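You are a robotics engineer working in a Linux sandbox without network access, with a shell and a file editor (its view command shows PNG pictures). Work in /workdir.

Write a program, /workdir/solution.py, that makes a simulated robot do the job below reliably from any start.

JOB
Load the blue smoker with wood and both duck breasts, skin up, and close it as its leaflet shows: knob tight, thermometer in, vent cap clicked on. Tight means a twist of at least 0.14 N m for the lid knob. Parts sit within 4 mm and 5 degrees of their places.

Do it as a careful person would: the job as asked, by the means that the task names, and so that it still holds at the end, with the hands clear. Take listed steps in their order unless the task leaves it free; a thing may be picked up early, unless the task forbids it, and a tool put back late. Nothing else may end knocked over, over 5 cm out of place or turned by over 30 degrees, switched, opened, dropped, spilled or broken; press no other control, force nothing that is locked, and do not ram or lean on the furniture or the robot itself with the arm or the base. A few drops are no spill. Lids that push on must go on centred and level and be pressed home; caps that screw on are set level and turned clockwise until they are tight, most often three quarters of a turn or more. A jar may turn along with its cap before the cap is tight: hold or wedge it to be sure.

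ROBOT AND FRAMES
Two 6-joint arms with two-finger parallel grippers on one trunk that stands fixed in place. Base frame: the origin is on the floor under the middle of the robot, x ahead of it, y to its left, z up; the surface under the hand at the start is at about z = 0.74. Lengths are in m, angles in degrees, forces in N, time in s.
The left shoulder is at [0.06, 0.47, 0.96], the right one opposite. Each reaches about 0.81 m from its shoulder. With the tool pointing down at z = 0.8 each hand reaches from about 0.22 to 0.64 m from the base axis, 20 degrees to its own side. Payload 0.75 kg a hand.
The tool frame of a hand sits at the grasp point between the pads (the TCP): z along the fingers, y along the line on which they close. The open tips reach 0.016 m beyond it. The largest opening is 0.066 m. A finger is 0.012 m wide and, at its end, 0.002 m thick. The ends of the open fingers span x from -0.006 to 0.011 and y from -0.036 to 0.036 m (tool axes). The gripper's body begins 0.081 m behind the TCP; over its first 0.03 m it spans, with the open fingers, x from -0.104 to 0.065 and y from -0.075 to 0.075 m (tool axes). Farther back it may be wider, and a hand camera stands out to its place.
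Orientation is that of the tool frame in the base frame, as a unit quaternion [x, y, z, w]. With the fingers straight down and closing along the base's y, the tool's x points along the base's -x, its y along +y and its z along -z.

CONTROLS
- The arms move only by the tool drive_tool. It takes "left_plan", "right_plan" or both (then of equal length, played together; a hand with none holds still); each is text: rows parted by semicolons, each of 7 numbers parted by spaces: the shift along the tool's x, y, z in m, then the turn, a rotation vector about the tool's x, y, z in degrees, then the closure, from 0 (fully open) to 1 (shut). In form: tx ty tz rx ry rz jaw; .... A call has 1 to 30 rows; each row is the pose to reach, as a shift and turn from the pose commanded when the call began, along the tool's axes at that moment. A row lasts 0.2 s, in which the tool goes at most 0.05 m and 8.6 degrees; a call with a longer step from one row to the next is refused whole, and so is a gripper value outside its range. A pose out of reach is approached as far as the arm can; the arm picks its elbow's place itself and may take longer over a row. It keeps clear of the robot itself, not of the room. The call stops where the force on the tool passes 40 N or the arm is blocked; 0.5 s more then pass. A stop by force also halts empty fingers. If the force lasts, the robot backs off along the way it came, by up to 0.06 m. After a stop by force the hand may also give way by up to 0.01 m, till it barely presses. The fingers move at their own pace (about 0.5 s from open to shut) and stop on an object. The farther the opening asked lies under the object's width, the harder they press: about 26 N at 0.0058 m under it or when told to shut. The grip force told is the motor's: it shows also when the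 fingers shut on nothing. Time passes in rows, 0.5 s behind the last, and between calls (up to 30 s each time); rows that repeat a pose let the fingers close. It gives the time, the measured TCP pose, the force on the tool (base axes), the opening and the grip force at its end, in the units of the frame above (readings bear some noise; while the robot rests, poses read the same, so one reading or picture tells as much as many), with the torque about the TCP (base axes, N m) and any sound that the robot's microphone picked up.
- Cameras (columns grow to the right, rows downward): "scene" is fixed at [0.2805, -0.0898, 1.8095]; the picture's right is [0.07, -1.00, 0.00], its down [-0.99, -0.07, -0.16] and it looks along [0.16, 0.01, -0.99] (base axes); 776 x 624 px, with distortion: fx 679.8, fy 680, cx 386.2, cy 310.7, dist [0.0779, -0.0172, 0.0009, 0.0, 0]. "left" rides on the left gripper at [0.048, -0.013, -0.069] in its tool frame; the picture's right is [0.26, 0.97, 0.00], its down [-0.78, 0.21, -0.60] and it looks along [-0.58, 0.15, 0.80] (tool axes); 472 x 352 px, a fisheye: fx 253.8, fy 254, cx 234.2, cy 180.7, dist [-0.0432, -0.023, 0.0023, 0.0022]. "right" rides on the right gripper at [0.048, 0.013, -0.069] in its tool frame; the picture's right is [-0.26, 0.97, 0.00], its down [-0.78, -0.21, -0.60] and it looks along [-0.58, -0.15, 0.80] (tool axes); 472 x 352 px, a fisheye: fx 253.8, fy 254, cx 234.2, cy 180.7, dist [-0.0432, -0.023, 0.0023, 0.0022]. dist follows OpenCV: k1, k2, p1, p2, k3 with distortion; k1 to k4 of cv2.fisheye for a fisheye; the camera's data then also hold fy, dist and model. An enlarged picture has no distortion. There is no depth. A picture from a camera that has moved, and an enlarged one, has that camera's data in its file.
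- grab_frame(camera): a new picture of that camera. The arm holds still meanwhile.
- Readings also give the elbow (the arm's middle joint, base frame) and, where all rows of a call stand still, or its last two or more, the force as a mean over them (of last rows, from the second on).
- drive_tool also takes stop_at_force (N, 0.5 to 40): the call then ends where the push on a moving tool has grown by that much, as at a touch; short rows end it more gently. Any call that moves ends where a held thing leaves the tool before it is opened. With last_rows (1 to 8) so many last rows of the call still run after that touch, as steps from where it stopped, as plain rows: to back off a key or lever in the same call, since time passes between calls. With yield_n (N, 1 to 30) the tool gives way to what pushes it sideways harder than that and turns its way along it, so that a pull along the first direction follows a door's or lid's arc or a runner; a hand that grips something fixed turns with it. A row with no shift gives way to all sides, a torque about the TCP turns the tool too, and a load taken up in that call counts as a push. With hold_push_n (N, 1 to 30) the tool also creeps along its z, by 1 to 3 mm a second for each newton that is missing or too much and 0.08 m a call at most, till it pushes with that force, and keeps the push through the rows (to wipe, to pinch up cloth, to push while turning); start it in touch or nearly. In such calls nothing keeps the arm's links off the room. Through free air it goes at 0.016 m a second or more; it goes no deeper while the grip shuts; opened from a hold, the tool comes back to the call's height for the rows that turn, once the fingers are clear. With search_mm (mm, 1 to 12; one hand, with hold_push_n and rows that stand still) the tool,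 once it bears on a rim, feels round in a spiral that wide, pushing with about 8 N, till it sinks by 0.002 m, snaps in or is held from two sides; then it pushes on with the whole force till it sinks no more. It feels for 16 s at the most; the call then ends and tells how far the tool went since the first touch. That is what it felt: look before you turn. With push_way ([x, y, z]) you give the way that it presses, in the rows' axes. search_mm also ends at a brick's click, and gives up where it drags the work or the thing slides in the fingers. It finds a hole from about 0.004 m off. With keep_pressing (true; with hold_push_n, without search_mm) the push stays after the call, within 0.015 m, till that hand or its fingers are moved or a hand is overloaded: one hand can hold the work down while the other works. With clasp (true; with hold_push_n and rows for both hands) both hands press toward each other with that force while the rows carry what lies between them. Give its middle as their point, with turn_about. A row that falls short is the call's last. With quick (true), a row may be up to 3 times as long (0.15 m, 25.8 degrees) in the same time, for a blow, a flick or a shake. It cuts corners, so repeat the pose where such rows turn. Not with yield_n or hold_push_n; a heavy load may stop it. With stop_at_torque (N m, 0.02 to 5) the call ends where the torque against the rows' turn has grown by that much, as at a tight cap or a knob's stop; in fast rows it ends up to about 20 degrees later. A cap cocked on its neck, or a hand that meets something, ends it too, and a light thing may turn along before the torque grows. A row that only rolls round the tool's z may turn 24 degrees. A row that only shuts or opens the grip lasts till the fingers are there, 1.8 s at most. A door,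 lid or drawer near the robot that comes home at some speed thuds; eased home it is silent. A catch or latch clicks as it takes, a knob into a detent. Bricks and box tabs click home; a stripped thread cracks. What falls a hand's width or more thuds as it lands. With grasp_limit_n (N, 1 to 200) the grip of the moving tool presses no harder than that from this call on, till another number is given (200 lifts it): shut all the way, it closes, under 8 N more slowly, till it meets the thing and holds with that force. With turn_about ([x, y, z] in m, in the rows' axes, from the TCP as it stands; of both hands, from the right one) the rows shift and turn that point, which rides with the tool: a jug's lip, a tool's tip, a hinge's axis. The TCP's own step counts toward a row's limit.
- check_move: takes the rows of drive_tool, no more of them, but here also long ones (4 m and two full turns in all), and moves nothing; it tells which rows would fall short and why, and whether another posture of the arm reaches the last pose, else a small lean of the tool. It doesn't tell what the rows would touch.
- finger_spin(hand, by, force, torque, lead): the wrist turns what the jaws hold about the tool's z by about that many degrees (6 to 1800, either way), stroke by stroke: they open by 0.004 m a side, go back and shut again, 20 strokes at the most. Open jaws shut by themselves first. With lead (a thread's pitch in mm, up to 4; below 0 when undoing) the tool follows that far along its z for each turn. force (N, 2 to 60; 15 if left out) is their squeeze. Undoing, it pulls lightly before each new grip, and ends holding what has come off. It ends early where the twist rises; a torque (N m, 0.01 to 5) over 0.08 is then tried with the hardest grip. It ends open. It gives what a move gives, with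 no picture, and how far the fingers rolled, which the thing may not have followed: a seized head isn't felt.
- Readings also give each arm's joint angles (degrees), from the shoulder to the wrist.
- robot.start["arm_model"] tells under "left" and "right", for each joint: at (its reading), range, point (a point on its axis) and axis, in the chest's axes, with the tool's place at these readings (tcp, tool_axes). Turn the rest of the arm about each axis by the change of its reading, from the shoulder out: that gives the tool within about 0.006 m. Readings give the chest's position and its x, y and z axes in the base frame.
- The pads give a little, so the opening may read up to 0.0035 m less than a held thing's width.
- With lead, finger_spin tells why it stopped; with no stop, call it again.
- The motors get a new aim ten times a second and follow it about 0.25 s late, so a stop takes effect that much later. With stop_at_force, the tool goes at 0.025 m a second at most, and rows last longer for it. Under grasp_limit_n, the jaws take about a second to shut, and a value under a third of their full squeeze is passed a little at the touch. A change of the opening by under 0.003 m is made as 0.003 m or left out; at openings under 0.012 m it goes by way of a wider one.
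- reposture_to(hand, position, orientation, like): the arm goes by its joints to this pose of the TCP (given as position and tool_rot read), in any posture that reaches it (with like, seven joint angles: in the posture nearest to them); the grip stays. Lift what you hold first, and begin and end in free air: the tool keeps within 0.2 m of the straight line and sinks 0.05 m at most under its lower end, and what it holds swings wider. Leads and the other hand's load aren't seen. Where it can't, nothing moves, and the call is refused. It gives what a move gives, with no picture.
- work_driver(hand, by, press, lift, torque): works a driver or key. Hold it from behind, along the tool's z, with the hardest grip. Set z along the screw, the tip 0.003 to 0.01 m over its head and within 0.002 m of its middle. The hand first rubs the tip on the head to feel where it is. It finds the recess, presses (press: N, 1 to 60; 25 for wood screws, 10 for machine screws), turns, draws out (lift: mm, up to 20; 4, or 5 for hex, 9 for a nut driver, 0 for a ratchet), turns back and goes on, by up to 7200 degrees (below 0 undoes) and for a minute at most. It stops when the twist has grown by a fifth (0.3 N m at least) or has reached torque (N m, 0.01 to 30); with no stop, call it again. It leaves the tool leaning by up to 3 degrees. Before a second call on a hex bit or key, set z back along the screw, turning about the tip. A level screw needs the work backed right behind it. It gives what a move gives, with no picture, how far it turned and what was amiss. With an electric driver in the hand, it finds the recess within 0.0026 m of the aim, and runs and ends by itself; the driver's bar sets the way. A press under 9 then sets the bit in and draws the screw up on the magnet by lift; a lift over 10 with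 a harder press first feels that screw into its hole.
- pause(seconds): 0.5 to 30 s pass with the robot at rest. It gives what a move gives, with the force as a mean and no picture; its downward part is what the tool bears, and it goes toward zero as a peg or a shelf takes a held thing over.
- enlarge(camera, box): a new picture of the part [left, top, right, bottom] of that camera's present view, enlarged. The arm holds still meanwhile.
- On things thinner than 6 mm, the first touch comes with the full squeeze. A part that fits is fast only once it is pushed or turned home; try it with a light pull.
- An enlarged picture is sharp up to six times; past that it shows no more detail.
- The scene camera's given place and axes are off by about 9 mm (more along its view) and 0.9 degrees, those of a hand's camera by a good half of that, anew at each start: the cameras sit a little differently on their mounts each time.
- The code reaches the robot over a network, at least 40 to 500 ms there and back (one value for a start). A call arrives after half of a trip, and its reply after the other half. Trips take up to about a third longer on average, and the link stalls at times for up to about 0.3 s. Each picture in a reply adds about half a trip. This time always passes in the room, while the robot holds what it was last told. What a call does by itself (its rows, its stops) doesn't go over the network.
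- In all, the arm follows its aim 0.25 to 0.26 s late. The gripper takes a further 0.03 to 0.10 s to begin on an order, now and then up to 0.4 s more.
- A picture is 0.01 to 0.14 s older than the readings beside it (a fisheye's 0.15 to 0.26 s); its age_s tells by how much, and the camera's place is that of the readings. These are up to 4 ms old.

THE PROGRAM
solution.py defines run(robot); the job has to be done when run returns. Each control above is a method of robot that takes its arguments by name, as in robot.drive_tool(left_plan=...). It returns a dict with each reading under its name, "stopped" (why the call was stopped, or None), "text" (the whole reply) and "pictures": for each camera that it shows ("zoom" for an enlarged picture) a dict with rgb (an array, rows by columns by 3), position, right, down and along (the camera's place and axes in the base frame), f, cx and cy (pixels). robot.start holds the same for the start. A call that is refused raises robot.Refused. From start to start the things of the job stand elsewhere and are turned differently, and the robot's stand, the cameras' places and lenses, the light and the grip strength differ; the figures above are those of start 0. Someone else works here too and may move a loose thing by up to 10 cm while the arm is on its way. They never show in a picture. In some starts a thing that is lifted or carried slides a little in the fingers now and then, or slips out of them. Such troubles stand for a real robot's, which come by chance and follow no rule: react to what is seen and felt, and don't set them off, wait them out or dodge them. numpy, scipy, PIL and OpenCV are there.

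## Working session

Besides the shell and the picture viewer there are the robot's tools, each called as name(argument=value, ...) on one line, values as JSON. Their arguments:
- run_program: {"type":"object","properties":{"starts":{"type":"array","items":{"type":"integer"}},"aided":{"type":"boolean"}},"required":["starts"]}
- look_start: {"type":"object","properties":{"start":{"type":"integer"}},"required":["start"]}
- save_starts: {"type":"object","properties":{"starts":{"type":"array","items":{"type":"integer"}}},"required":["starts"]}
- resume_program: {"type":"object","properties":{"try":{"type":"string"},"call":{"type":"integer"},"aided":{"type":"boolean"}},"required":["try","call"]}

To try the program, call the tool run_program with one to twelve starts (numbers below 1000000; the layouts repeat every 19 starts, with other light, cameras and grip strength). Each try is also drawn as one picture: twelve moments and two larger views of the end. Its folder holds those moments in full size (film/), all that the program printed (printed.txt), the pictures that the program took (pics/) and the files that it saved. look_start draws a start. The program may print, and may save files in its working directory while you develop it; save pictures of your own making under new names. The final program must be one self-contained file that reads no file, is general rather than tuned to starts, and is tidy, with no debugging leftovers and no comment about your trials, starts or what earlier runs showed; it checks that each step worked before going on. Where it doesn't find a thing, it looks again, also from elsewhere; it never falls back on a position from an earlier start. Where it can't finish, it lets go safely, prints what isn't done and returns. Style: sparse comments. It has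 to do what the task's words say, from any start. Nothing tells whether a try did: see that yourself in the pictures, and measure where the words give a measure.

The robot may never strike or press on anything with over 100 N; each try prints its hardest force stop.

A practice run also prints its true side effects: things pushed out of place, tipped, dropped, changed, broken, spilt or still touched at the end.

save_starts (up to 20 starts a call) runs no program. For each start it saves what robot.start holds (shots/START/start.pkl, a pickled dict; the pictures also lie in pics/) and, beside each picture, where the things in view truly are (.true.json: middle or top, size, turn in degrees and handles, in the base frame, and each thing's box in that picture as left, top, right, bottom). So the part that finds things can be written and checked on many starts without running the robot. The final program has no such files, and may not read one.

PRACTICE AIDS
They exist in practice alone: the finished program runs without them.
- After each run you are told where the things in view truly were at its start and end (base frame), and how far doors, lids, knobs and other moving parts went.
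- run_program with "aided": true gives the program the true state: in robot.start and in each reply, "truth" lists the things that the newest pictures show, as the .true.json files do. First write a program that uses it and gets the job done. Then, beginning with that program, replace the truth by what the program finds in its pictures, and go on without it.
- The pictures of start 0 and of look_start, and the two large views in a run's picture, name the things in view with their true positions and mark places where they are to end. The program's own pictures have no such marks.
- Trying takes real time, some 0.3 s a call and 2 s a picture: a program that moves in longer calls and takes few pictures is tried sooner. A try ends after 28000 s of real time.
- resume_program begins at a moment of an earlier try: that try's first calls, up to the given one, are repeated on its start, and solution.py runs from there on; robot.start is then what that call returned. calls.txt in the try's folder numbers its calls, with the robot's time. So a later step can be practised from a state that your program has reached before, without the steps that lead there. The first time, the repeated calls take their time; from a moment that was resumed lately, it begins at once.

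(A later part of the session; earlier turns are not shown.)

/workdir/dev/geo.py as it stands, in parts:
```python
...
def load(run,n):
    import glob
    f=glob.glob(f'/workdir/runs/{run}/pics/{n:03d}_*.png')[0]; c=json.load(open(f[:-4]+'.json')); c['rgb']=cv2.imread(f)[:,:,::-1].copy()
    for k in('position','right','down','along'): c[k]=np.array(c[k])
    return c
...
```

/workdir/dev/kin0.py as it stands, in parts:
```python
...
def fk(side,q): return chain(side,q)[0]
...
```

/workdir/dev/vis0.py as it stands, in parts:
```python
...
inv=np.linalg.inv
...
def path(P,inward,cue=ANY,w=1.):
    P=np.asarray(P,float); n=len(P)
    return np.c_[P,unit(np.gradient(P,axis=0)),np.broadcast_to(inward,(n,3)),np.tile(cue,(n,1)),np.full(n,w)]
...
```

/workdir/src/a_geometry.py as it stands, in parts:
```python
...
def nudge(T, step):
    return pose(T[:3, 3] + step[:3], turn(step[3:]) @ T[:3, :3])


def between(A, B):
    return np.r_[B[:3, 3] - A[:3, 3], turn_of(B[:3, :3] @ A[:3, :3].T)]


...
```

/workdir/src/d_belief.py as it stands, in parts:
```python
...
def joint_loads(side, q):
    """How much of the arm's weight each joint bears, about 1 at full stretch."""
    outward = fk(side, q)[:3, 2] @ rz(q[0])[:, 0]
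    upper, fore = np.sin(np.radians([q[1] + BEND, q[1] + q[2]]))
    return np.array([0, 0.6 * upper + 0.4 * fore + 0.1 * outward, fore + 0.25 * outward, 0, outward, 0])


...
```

View /workdir/dev/v.png

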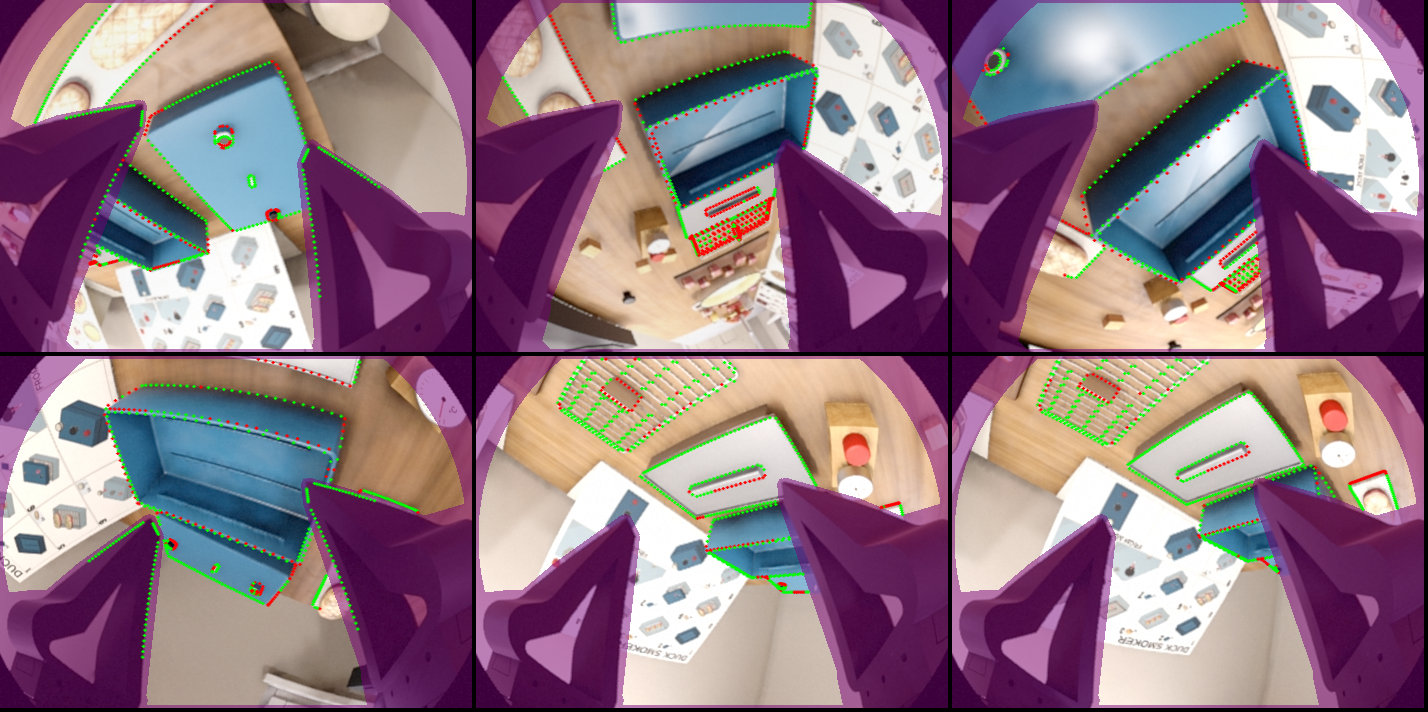

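```bash
cd /workdir/dev; cat > c3.py <<'E'
from lib import *
from scipy.optimize import least_squares
for st in(3,8):
  D=pickle.load(open(f'cal_{st}.pkl','rb'))
  for h,side in(('left',1),('right',-1)):
    d=D[h]; W=[inv(np.linalg.cholesky(C+np.diag([.4,.4,.4,.1,.1,.1])**2)) for q,T,C,qc,pq in d]
    for mode in('dq','dq+rot','dq+off','dq+rot+flex','dq+off+flex','dq+off+flex+back'):
        def model(x,q,qc,pq):
            qq=q+x[:6]
            if 'flex' in mode: qq=qq+x[12:18]*joint_loads(side,q)
            if 'back' in mode: qq=qq+x[18:24]*np.sign(qc-pq)
            o=x[6:12]*([0,0,0,1,1,1] if 'rot' in mode else 1 if 'off' in mode else 0)
            return fk(side,qq)@nudge(np.eye(4),o)
        f=lambda x:np.r_[np.concatenate([w@between(model(x,q,qc,pq),T) for (q,T,C,qc,pq),w in zip(d,W)]),x*.3]
        r=least_squares(f,np.zeros(24),loss='soft_l1',f_scale=2); x=r.x
        e=np.array([between(model(x,q,qc,pq),T) for q,T,C,qc,pq in d])
        print(st,h[0],mode.ljust(17),'%5.0f'%r.cost,np.median(abs(e),0)*1.48, x.round(1)[[*range(12),13,14,16,*range(18,24)]] if mode in('dq+rot','dq+off+flex+back') else '')
E
python3 c3.py
```

```text
3 l dq                  204 [1.15 2.16 1.83 0.83 0.35 0.29] 
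3 l dq+rot              171 [1.24 2.18 1.29 0.48 0.23 0.3 ] [-1.1  0.1 -0.1  3.3  0.4  1.7  0.  -0.  -0.  -0.2 -0.4  1.7  0.   0.   0.   0.   0.   0.   0.   0.   0. ]
3 l dq+off              132 [0.72 1.   1.39 0.26 0.3  0.3 ] 
3 l dq+rot+flex         164 [1.24 2.17 1.08 0.51 0.22 0.3 ] 
3 l dq+off+flex         120 [0.9  0.89 0.95 0.26 0.27 0.31] 
3 l dq+off+flex+back    116 [0.84 0.95 0.81 0.24 0.3  0.31] [-1.1  1.3 -1.4  3.4  0.6  1.6  1.5 -1.1 -1.1 -0.4 -0.6  1.6 -0.9  0.8 -0.3 -0.  -0.  -0.   0.  -0.  -0.1]
3 r dq                  191 [1.47 3.08 1.22 0.43 0.39 0.14] 
3 r dq+rot              181 [1.36 2.87 1.1  0.34 0.36 0.17] [ 1.5 -1.2  2.  -3.4 -3.2 -0.3  0.  -0.  -0.   0.1 -0.2 -0.3  0.   0.   0.   0.   0.   0.   0.   0.   0. ]
3 r dq+off              124 [0.91 1.17 0.99 0.3  0.33 0.23] 
3 r dq+rot+flex         149 [1.21 3.06 0.89 0.3  0.28 0.18] 
3 r dq+off+flex          89 [1.19 0.95 0.7  0.26 0.36 0.24] 
3 r dq+off+flex+back     82 [1.21 0.75 0.61 0.26 0.32 0.25] [ 1.5 -3.1  2.  -3.4 -2.7 -0.2  1.7  0.6  5.9  0.2 -0.4 -0.2  1.4  0.3  0.3  0.   0.   0.   0.  -0.  -0. ]
8 l dq                  160 [1.13 1.07 1.26 0.41 0.46 0.22] 
8 l dq+rot              156 [1.11 1.07 1.37 0.45 0.46 0.23] [-0.6 -0.9  1.3  0.6 -2.   1.3  0.   0.  -0.  -0.1  0.1  1.3  0.   0.   0.   0.   0.   0.   0.   0.   0. ]
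8 l dq+off              137 [0.78 1.81 0.98 0.42 0.4  0.22] 
8 l dq+rot+flex         136 [0.82 1.24 1.31 0.35 0.4  0.23] 
8 l dq+off+flex         121 [0.66 1.36 1.06 0.29 0.41 0.21] 
8 l dq+off+flex+back    114 [0.69 1.3  1.08 0.32 0.35 0.23] [-0.6 -1.3  0.9  0.6 -1.8  1.3  1.   0.1  0.9 -0.  -0.1  1.3  0.2  0.6 -0.7  0.  -0.  -0.   0.   0.   0. ]
8 r dq                  134 [1.31 1.95 0.52 0.33 0.34 0.19] 
8 r dq+rot              132 [1.33 1.96 0.58 0.36 0.42 0.2 ] [-1.   0.3 -0.5  2.3  1.5 -0.7  0.  -0.   0.   0.   0.1 -0.7  0.   0.   0.   0.   0.   0.   0.   0.   0. ]
8 r dq+off              100 [1.02 0.68 0.69 0.26 0.25 0.16] 
8 r dq+rot+flex         118 [1.41 1.93 0.91 0.36 0.37 0.19] 
8 r dq+off+flex          88 [0.68 0.62 0.85 0.26 0.22 0.15] 
8 r dq+off+flex+back     85 [0.82 0.56 0.78 0.25 0.22 0.18] [-1.   1.2 -0.7  2.2  1.6 -0.7  1.4 -0.2 -1.2  0.  -0.2 -0.7 -0.8 -0.1  0.1  0.   0.   0.  -0.   0.  -0. ]
```

```bash
cd /workdir
cd dev; python3 - <<'E'
from lib import *
log=pickle.load(open('/workdir/runs/007_start3/log.pkl','rb'))
import os
for f in sorted(glob.glob('/workdir/runs/007_start3/pics/*.json'))[:40]:
    if 'true' in f: continue
    c=json.load(open(f)); print(os.path.basename(f),np.array(c['along']),round(c['f']),round(c['cx']),round(c['cy']),c.get('model'))
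r=pickle.load(open('/workdir/shots/3/start.pkl','rb')); print([k for k in r])
E
```

```text
000_left.json [ 0.57  0.16 -0.8 ] 254 234 181 fisheye
000_right.json [ 0.57 -0.16 -0.81] 254 234 181 fisheye
000_scene.json [ 0.25 -0.25 -0.93] 728 386 311 radial
003_scene.json [ 0.25 -0.25 -0.93] 728 386 311 radial
004_zoom.json [ 0.25 -0.25 -0.93] 4436 2104 1447 None
005_zoom.json [ 0.25 -0.25 -0.93] 4436 2226 849 None
006_zoom.json [ 0.25 -0.25 -0.93] 4422 1778 1089 None
007_zoom.json [ 0.25 -0.25 -0.93] 2490 1135 3 None
008_zoom.json [ 0.25 -0.25 -0.93] 2695 834 354 None
011_left.json [ 0.56  0.16 -0.81] 254 234 181 fisheye
015_left.json [ 0.56  0.16 -0.81] 254 234 181 fisheye
019_left.json [ 0.56  0.16 -0.81] 254 234 181 fisheye
023_left.json [ 0.56  0.16 -0.81] 254 234 181 fisheye
027_left.json [ 0.54  0.17 -0.82] 254 234 181 fisheye
030_left.json [ 0.54  0.17 -0.83] 254 234 181 fisheye
035_left.json [ 0.54  0.17 -0.83] 254 234 181 fisheye
038_left.json [ 0.55  0.17 -0.82] 254 234 181 fisheye
043_left.json [ 0.56  0.16 -0.81] 254 234 181 fisheye
046_left.json [ 0.56  0.16 -0.81] 254 234 181 fisheye
051_left.json [ 0.56  0.17 -0.81] 254 234 181 fisheye
054_left.json [ 0.56  0.16 -0.81] 254 234 181 fisheye
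058_left.json [ 0.56  0.16 -0.81] 254 234 181 fisheye
062_left.json [ 0.56  0.16 -0.81] 254 234 181 fisheye
066_left.json [ 0.57  0.16 -0.81] 254 234 181 fisheye
070_left.json [ 0.56  0.16 -0.81] 254 234 181 fisheye
074_left.json [ 0.56  0.17 -0.81] 254 234 181 fisheye
077_left.json [ 0.55  0.17 -0.82] 254 234 181 fisheye
082_left.json [ 0.55  0.17 -0.82] 254 234 181 fisheye
085_left.json [ 0.55  0.17 -0.82] 254 234 181 fisheye
090_left.json [ 0.56  0.17 -0.81] 254 234 181 fisheye
093_left.json [ 0.56  0.16 -0.81] 254 234 181 fisheye
098_left.json [ 0.57  0.16 -0.81] 254 234 181 fisheye
101_left.json [ 0.56  0.16 -0.81] 254 234 181 fisheye
105_left.json [ 0.55  0.17 -0.82] 254 234 181 fisheye
108_left.json [ 0.54  0.19 -0.82] 254 234 181 fisheye
110_left.json [ 0.5  -0.24 -0.83] 254 234 181 fisheye
112_left.json [ 0.33  0.49 -0.8 ] 254 234 181 fisheye
115_left.json [ 0.05  0.6  -0.8 ] 254 234 181 fisheye
118_left.json [ 0.52 -0.25 -0.82] 254 234 181 fisheye
120_left.json [ 0.62 -0.64 -0.46] 254 234 181 fisheye
['stopped', 'text', 'clock', 'left_position', 'left_tool_rot', 'left_contact_force', 'left_torque', 'left_gripper_width', 'left_grip_force', 'left_joint angles', 'left_elbow', 'right_position', 'right_tool_rot', 'right_contact_force', 'right_torque', 'right_gripper_width', 'right_grip_force', 'right_joint angles', 'right_elbow', 'chest position', 'chest axes', 'pictures', 'arm_model']
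```

```bash
cd /workdir; ls; ls src dev runs; wc -l src/*.py dev/*.py
```

```text
dev
pics
runs
shots
solution.py
src
start0
dev:
a1.py
a2.py
a3.py
a4.py
arm0.py
arm1.py
b1.py
b2.py
b3.py
b4.py
b5.py
b6.py
base.py
c1.py
c2.py
c3.py
cal0.pkl
cal_3.pkl
cal_8.pkl
dims.py
f1.py
f2.py
g1.py
g2.py
g3.py
g4.py
geo.py
kin0.py
lay.py
leaf.py
lib.py
m0.png
m1.png
m2.png
m3.png
mk.sh
mont.py
mount.pkl
panT.pkl
sheet.py
v.png
v1.png
vis0.py
x0.py
x1.py
x2.py
x3.py
x4.py

runs:
002_start0
003_start2
004_start4
005_start15
006_start15
006_start3
007_start3
008_start2
008_start4
008_start6
008_start9
009_start3
009_start8
010_start6
011_start6
012_start16

src:
a_geometry.py
b_camera.py
c_models.py
d_belief.py
  110 src/a_geometry.py
  119 src/b_camera.py
  177 src/c_models.py
  114 src/d_belief.py
    9 dev/a1.py
   26 dev/a2.py
   13 dev/a3.py
   33 dev/a4.py
   39 dev/arm0.py
   55 dev/arm1.py
   20 dev/b1.py
   11 dev/b2.py
    8 dev/b3.py
   16 dev/b4.py
    8 dev/b5.py
   15 dev/b6.py
   77 dev/base.py
    9 dev/c1.py
   43 dev/c2.py
   17 dev/c3.py
   47 dev/dims.py
   19 dev/f1.py
   51 dev/f2.py
   14 dev/g1.py
   14 dev/g2.py
   34 dev/g3.py
   35 dev/g4.py
   91 dev/geo.py
   27 dev/kin0.py
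   15 dev/lay.py
   59 dev/leaf.py
   34 dev/lib.py
   15 dev/mont.py
   14 dev/sheet.py
  106 dev/vis0.py
   36 dev/x0.py
   21 dev/x1.py
   16 dev/x2.py
   23 dev/x3.py
   26 dev/x4.py
 1616 total
```

```bash
cd /workdir; cat src/a_geometry.py src/b_camera.py
```

```text
"""Loads and closes the duck smoker. Lengths are in mm, angles in degrees."""
import itertools

import cv2
import numpy as np
from numpy.linalg import inv, norm
from scipy.spatial import ConvexHull
from scipy.spatial.transform import Rotation

EX, EY, EZ = np.eye(3)
TABLE = 740.0
DOWN = np.diag([-1.0, 1.0, -1.0])


class Trouble(Exception):
    """A step did not work out."""


# ---------------------------------------------------------------- geometry

def turn(vector):
    return cv2.Rodrigues(np.radians(np.asarray(vector, float)))[0]


def turn_of(R):
    return np.degrees(Rotation.from_matrix(R[:3, :3]).as_rotvec())


def ry(angle):
    c, s = np.cos(np.radians(angle)), np.sin(np.radians(angle))
    return np.array([[c, 0, s], [0, 1, 0], [-s, 0, c]])


def rz(angle):
    c, s = np.cos(np.radians(angle)), np.sin(np.radians(angle))
    return np.array([[c, -s, 0], [s, c, 0], [0, 0, 1]])


def wrap(angle, period=360):
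    return (angle + period / 2) % period - period / 2


def unit(v):
    return v / (norm(v, axis=-1, keepdims=True) + 1e-12)


def pose(position=(0, 0, 0), R=np.eye(3)):
    T = np.eye(4)
    T[:3, :3], T[:3, 3] = R, position
    return T


def flat(x, y, yaw, z=TABLE):
    return pose([x, y, z], rz(yaw))


def yaw_of(T):
    return np.degrees(np.arctan2(T[1, 0] - T[0, 1], T[0, 0] + T[1, 1]))


def tilt_of(T):
    return np.degrees(np.arccos(np.clip(T[2, 2], -1, 1)))


def apply(T, points):
    return np.asarray(points, float) @ T[:3, :3].T + T[:3, 3]


def nudge(T, step):
    return pose(T[:3, 3] + step[:3], turn(step[3:]) @ T[:3, :3])


def between(A, B):
    return np.r_[B[:3, 3] - A[:3, 3], turn_of(B[:3, :3] @ A[:3, :3].T)]


def raised(T, height):
    return pose(T[:3, 3] + height * EZ, T[:3, :3])


class Solid:
    """The convex hull of some corners."""

    def __init__(self, corners):
        self.corners = np.array(corners, float)
        self.planes = np.unique(ConvexHull(self.corners).equations.round(4), axis=0)

    def gap(self, points):
        return (points @ self.planes[:, :3].T + self.planes[:, 3]).max(-1)

    def crossing(self, eye, points, grow):
        """Where the rays to the points enter (1 is the point itself); inf if they miss."""
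        height = self.planes[:, :3] @ eye + self.planes[:, 3] - grow
        rate = (points - eye) @ self.planes[:, :3].T + 1e-9
        t = -height / rate
        enter, leave = np.where(rate < 0, t, 0).max(1), np.where(rate > 0, t, np.inf).min(1)
        return np.where(enter < leave, enter, np.inf)


def box(xs, ys, zs):
    return Solid(list(itertools.product(xs, ys, zs)))


def slab(a, b, z0, z1):
    return box((-a, a), (-b, b), (z0, z1))


def drum(r, z0, z1, y=0):
    return Solid([rz(a) @ [r, 0, z] + y * EY for a in range(0, 360, 30) for z in (z0, z1)])


# ---------------------------------------------------------------- pictures

def sample(image, pixels, mode=cv2.INTER_LINEAR):
    pixels = pixels.astype("f4")
    return cv2.remap(image, pixels[..., 0], pixels[..., 1], mode, borderMode=cv2.BORDER_CONSTANT)


class Shot:
    """A picture as brightness, blueness and greenness, with its lens and place."""

    def __init__(self, data):
        self.lens = data
        u, _, v = np.linalg.svd(np.c_[data["right"], data["down"], data["along"]])
        self.T = pose(np.array(data["position"]) * 1000, u @ v)
        self.size = np.array(data["rgb"].shape[1::-1])
        r, g, b = np.moveaxis(cv2.GaussianBlur(data["rgb"].astype("f4"), (0, 0), 0.7), 2, 0)
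        total = r + g + b + 30
        self.tones = np.dstack([np.log(total) / 2, 1.5 * (b - r) / total, (2 * g - r - b) / total])
        self.free = np.pad(np.ones(self.size[::-1] - 6, "u1"), 3)
        self.fisheye = data.get("model") == "fisheye"
        if self.fisheye:
            y, x = np.mgrid[:self.size[1], :self.size[0]]
            self.free[np.hypot(x - data["cx"], y - data["cy"]) > 0.915 * data["f"]] = 0

    def project(self, points):
        lens = self.lens
        x, y, z = np.moveaxis((np.asarray(points, float) - self.T[:3, 3]) @ self.T[:3, :3], -1, 0)
        if self.fisheye:
            r = np.hypot(x, y) + 1e-9
            t, k = np.arctan2(r, z), lens["dist"]
            q = np.minimum(t * t, 2)
            gain = t * (1 + q * (k[0] + q * (k[1] + q * (k[2] + q * k[3])))) / r
            a, b = x * gain, y * gain
        else:
            a, b = x / np.maximum(z, 1), y / np.maximum(z, 1)
            if "dist" in lens:
                q, k = np.minimum(a * a + b * b, 2), lens["dist"]
                gain = 1 + q * (k[0] + q * (k[1] + q * k[4]))
                a, b = (a * gain + 2 * k[2] * a * b + k[3] * (q + 2 * a * a),
                        b * gain + k[2] * (q + 2 * b * b) + 2 * k[3] * a * b)
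        return np.stack([lens["f"] * a + lens["cx"], lens.get("fy", lens["f"]) * b + lens["cy"]], -1)

    def hide(self, T, solid, margin):
        """Masks the pixels that a solid covers, with a margin in mm."""
        corners = apply(T, solid.corners)
        cloud = (corners[:, None] + corners[None]).reshape(-1, 3) / 2
        depth = (cloud - self.T[:3, 3]) @ self.T[:3, 2]
        if (depth > 5).sum() < 3:
            return
        hull = cv2.convexHull(np.clip(self.project(cloud[depth > 5]), -5000, 5000).astype("i4"))
        reach = margin * self.lens["f"] / max(60, norm(corners.mean(0) - self.T[:3, 3]))
        cv2.fillConvexPoly(self.free, hull, 0)
        cv2.polylines(self.free, [hull], True, 0, int(2 * reach) + 1)


def fit_edges(shot, edges_at, T0, spread, rounds=3):
    """Fits a model's edges to a picture, starting from T0 with the covariance spread.

    Returns the step from T0, its information matrix, and the share and number of edge points matched.
    """
    rng = np.random.default_rng(0)
    root = np.linalg.cholesky(spread + 1e-8 * np.eye(6))
    z, doubt = np.zeros(6), np.eye(6) * 1.5
    for stage in range(rounds + 2):
        T = nudge(T0, root @ z)
        edges = edges_at(T)
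        points = apply(T, edges[:, :3])
        u = shot.project(points)
        seen = sample(shot.free, np.r_[u, [[0, 0]]][None], cv2.INTER_NEAREST)[0, :-1] > 0
        if seen.sum() < 8:
            return np.zeros(6), np.zeros((6, 6)), 0.0, 0
        edges, points, u = edges[seen], points[seen], u[seen]
        tangent = unit(shot.project(points + 0.1 * edges[:, 3:6] @ T[:3, :3].T) - u)
        normal = np.c_[-tangent[:, 1], tangent[:, 0]]
        normal *= np.sign(((shot.project(points + 0.1 * edges[:, 6:9] @ T[:3, :3].T) - u) * normal).sum(1))[:, None]
        J = np.stack([((shot.project(apply(nudge(T, d / 100), edges[:, :3])) - u) * normal).sum(1) * 100
                      for d in np.eye(6)], 1)
        A, weight, index = J @ root, edges[:, 12], np.arange(len(u))
        searching = stage < rounds
        pitch = max(0.5, np.sqrt(np.mean(((A @ doubt) * A).sum(1))) / 8) if searching else 0.5
        half = 28 if searching else 10
        offsets = np.arange(-half - 2, half + 3) * pitch
        lines = u[:, None] + normal[:, None] * offsets[:, None]
        profile = sample(cv2.GaussianBlur(shot.tones, (0, 0), min(pitch, 12)) if pitch > 0.8 else shot.tones, lines)
        slope, cue = profile[:, 4:] - profile[:, :-4], edges[:, None, 9:12]
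        free = sample(shot.free, lines, cv2.INTER_NEAREST)
        free, size = free[:, 4:] * free[:, :-4], norm(slope, axis=2)
        response = np.where(cue.any(2), np.maximum((slope * cue).sum(2), 0) + 0.15 * size, size) * free
        if searching:
            score = np.where(free > 0, response / (response + 0.15), 0.15) * weight[:, None]
            score = cv2.GaussianBlur(score.astype("f4"), (7, 1), 1.2, sigmaY=0.01)
            crowd = rng.standard_normal((3000, 6)) @ np.linalg.cholesky(doubt).T
            for _ in range(5):
                bins = np.clip(np.rint(crowd @ A.T / pitch).astype(int) + half, 0, 2 * half)
                merit = score[index, bins].sum(1) / weight.sum() - 0.004 * ((crowd + z) ** 2).sum(1)
                best = crowd[np.argsort(-merit)[:60]]
                scatter = np.linalg.cholesky(np.cov(best.T) * 0.3 + doubt * 1e-5)
                crowd = np.r_[best, best[rng.integers(0, 60, 900)] + rng.standard_normal((900, 6)) @ scatter.T]
            z = z + best[0]
            doubt = inv(inv(doubt) + A.T @ A / len(A) * 6 / max(2 * pitch, 1.2) ** 2)
            continue
        k = np.clip((response * np.exp(-0.08 * offsets[2:-2] ** 2)).argmax(1), 1, 2 * half - 1)
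        for _ in range(2):
            rises = [response[index, k + s] > response[index, k] for s in (1, -1)]
            k = np.clip(k + rises[0] - rises[1], 1, 2 * half - 1)
        left, peak, right = (response[index, k + s] for s in (-1, 0, 1))
        shift = (k - half + np.clip((right - left) / (4 * peak - 2 * left - 2 * right + 1e-6), -1, 1)) * pitch
        trust, step = weight * peak ** 2 / (peak ** 2 + 0.04 ** 2), np.zeros(6)
        slack = max(0.7, 0.25 * shot.lens["f"] / norm(T[:3, 3] - shot.T[:3, 3]))
        for _ in range(8):
            miss = (shift - A @ step) / slack
            w = trust / (1 + miss ** 2) ** 2 / (2 * slack) ** 2
            step = np.linalg.solve(A.T @ (A * w[:, None]) + np.eye(6), A.T @ (w * shift) - z)
        z = z + step
    matched = trust * (abs(miss) < 1.7)
    DBG.append((shot, u + normal * (A @ step)[:, None], matched / weight))  # DEV
    return root @ z, J.T @ (J * w[:, None]), matched.sum() / weight.sum(), int((matched > weight / 2).sum())
```

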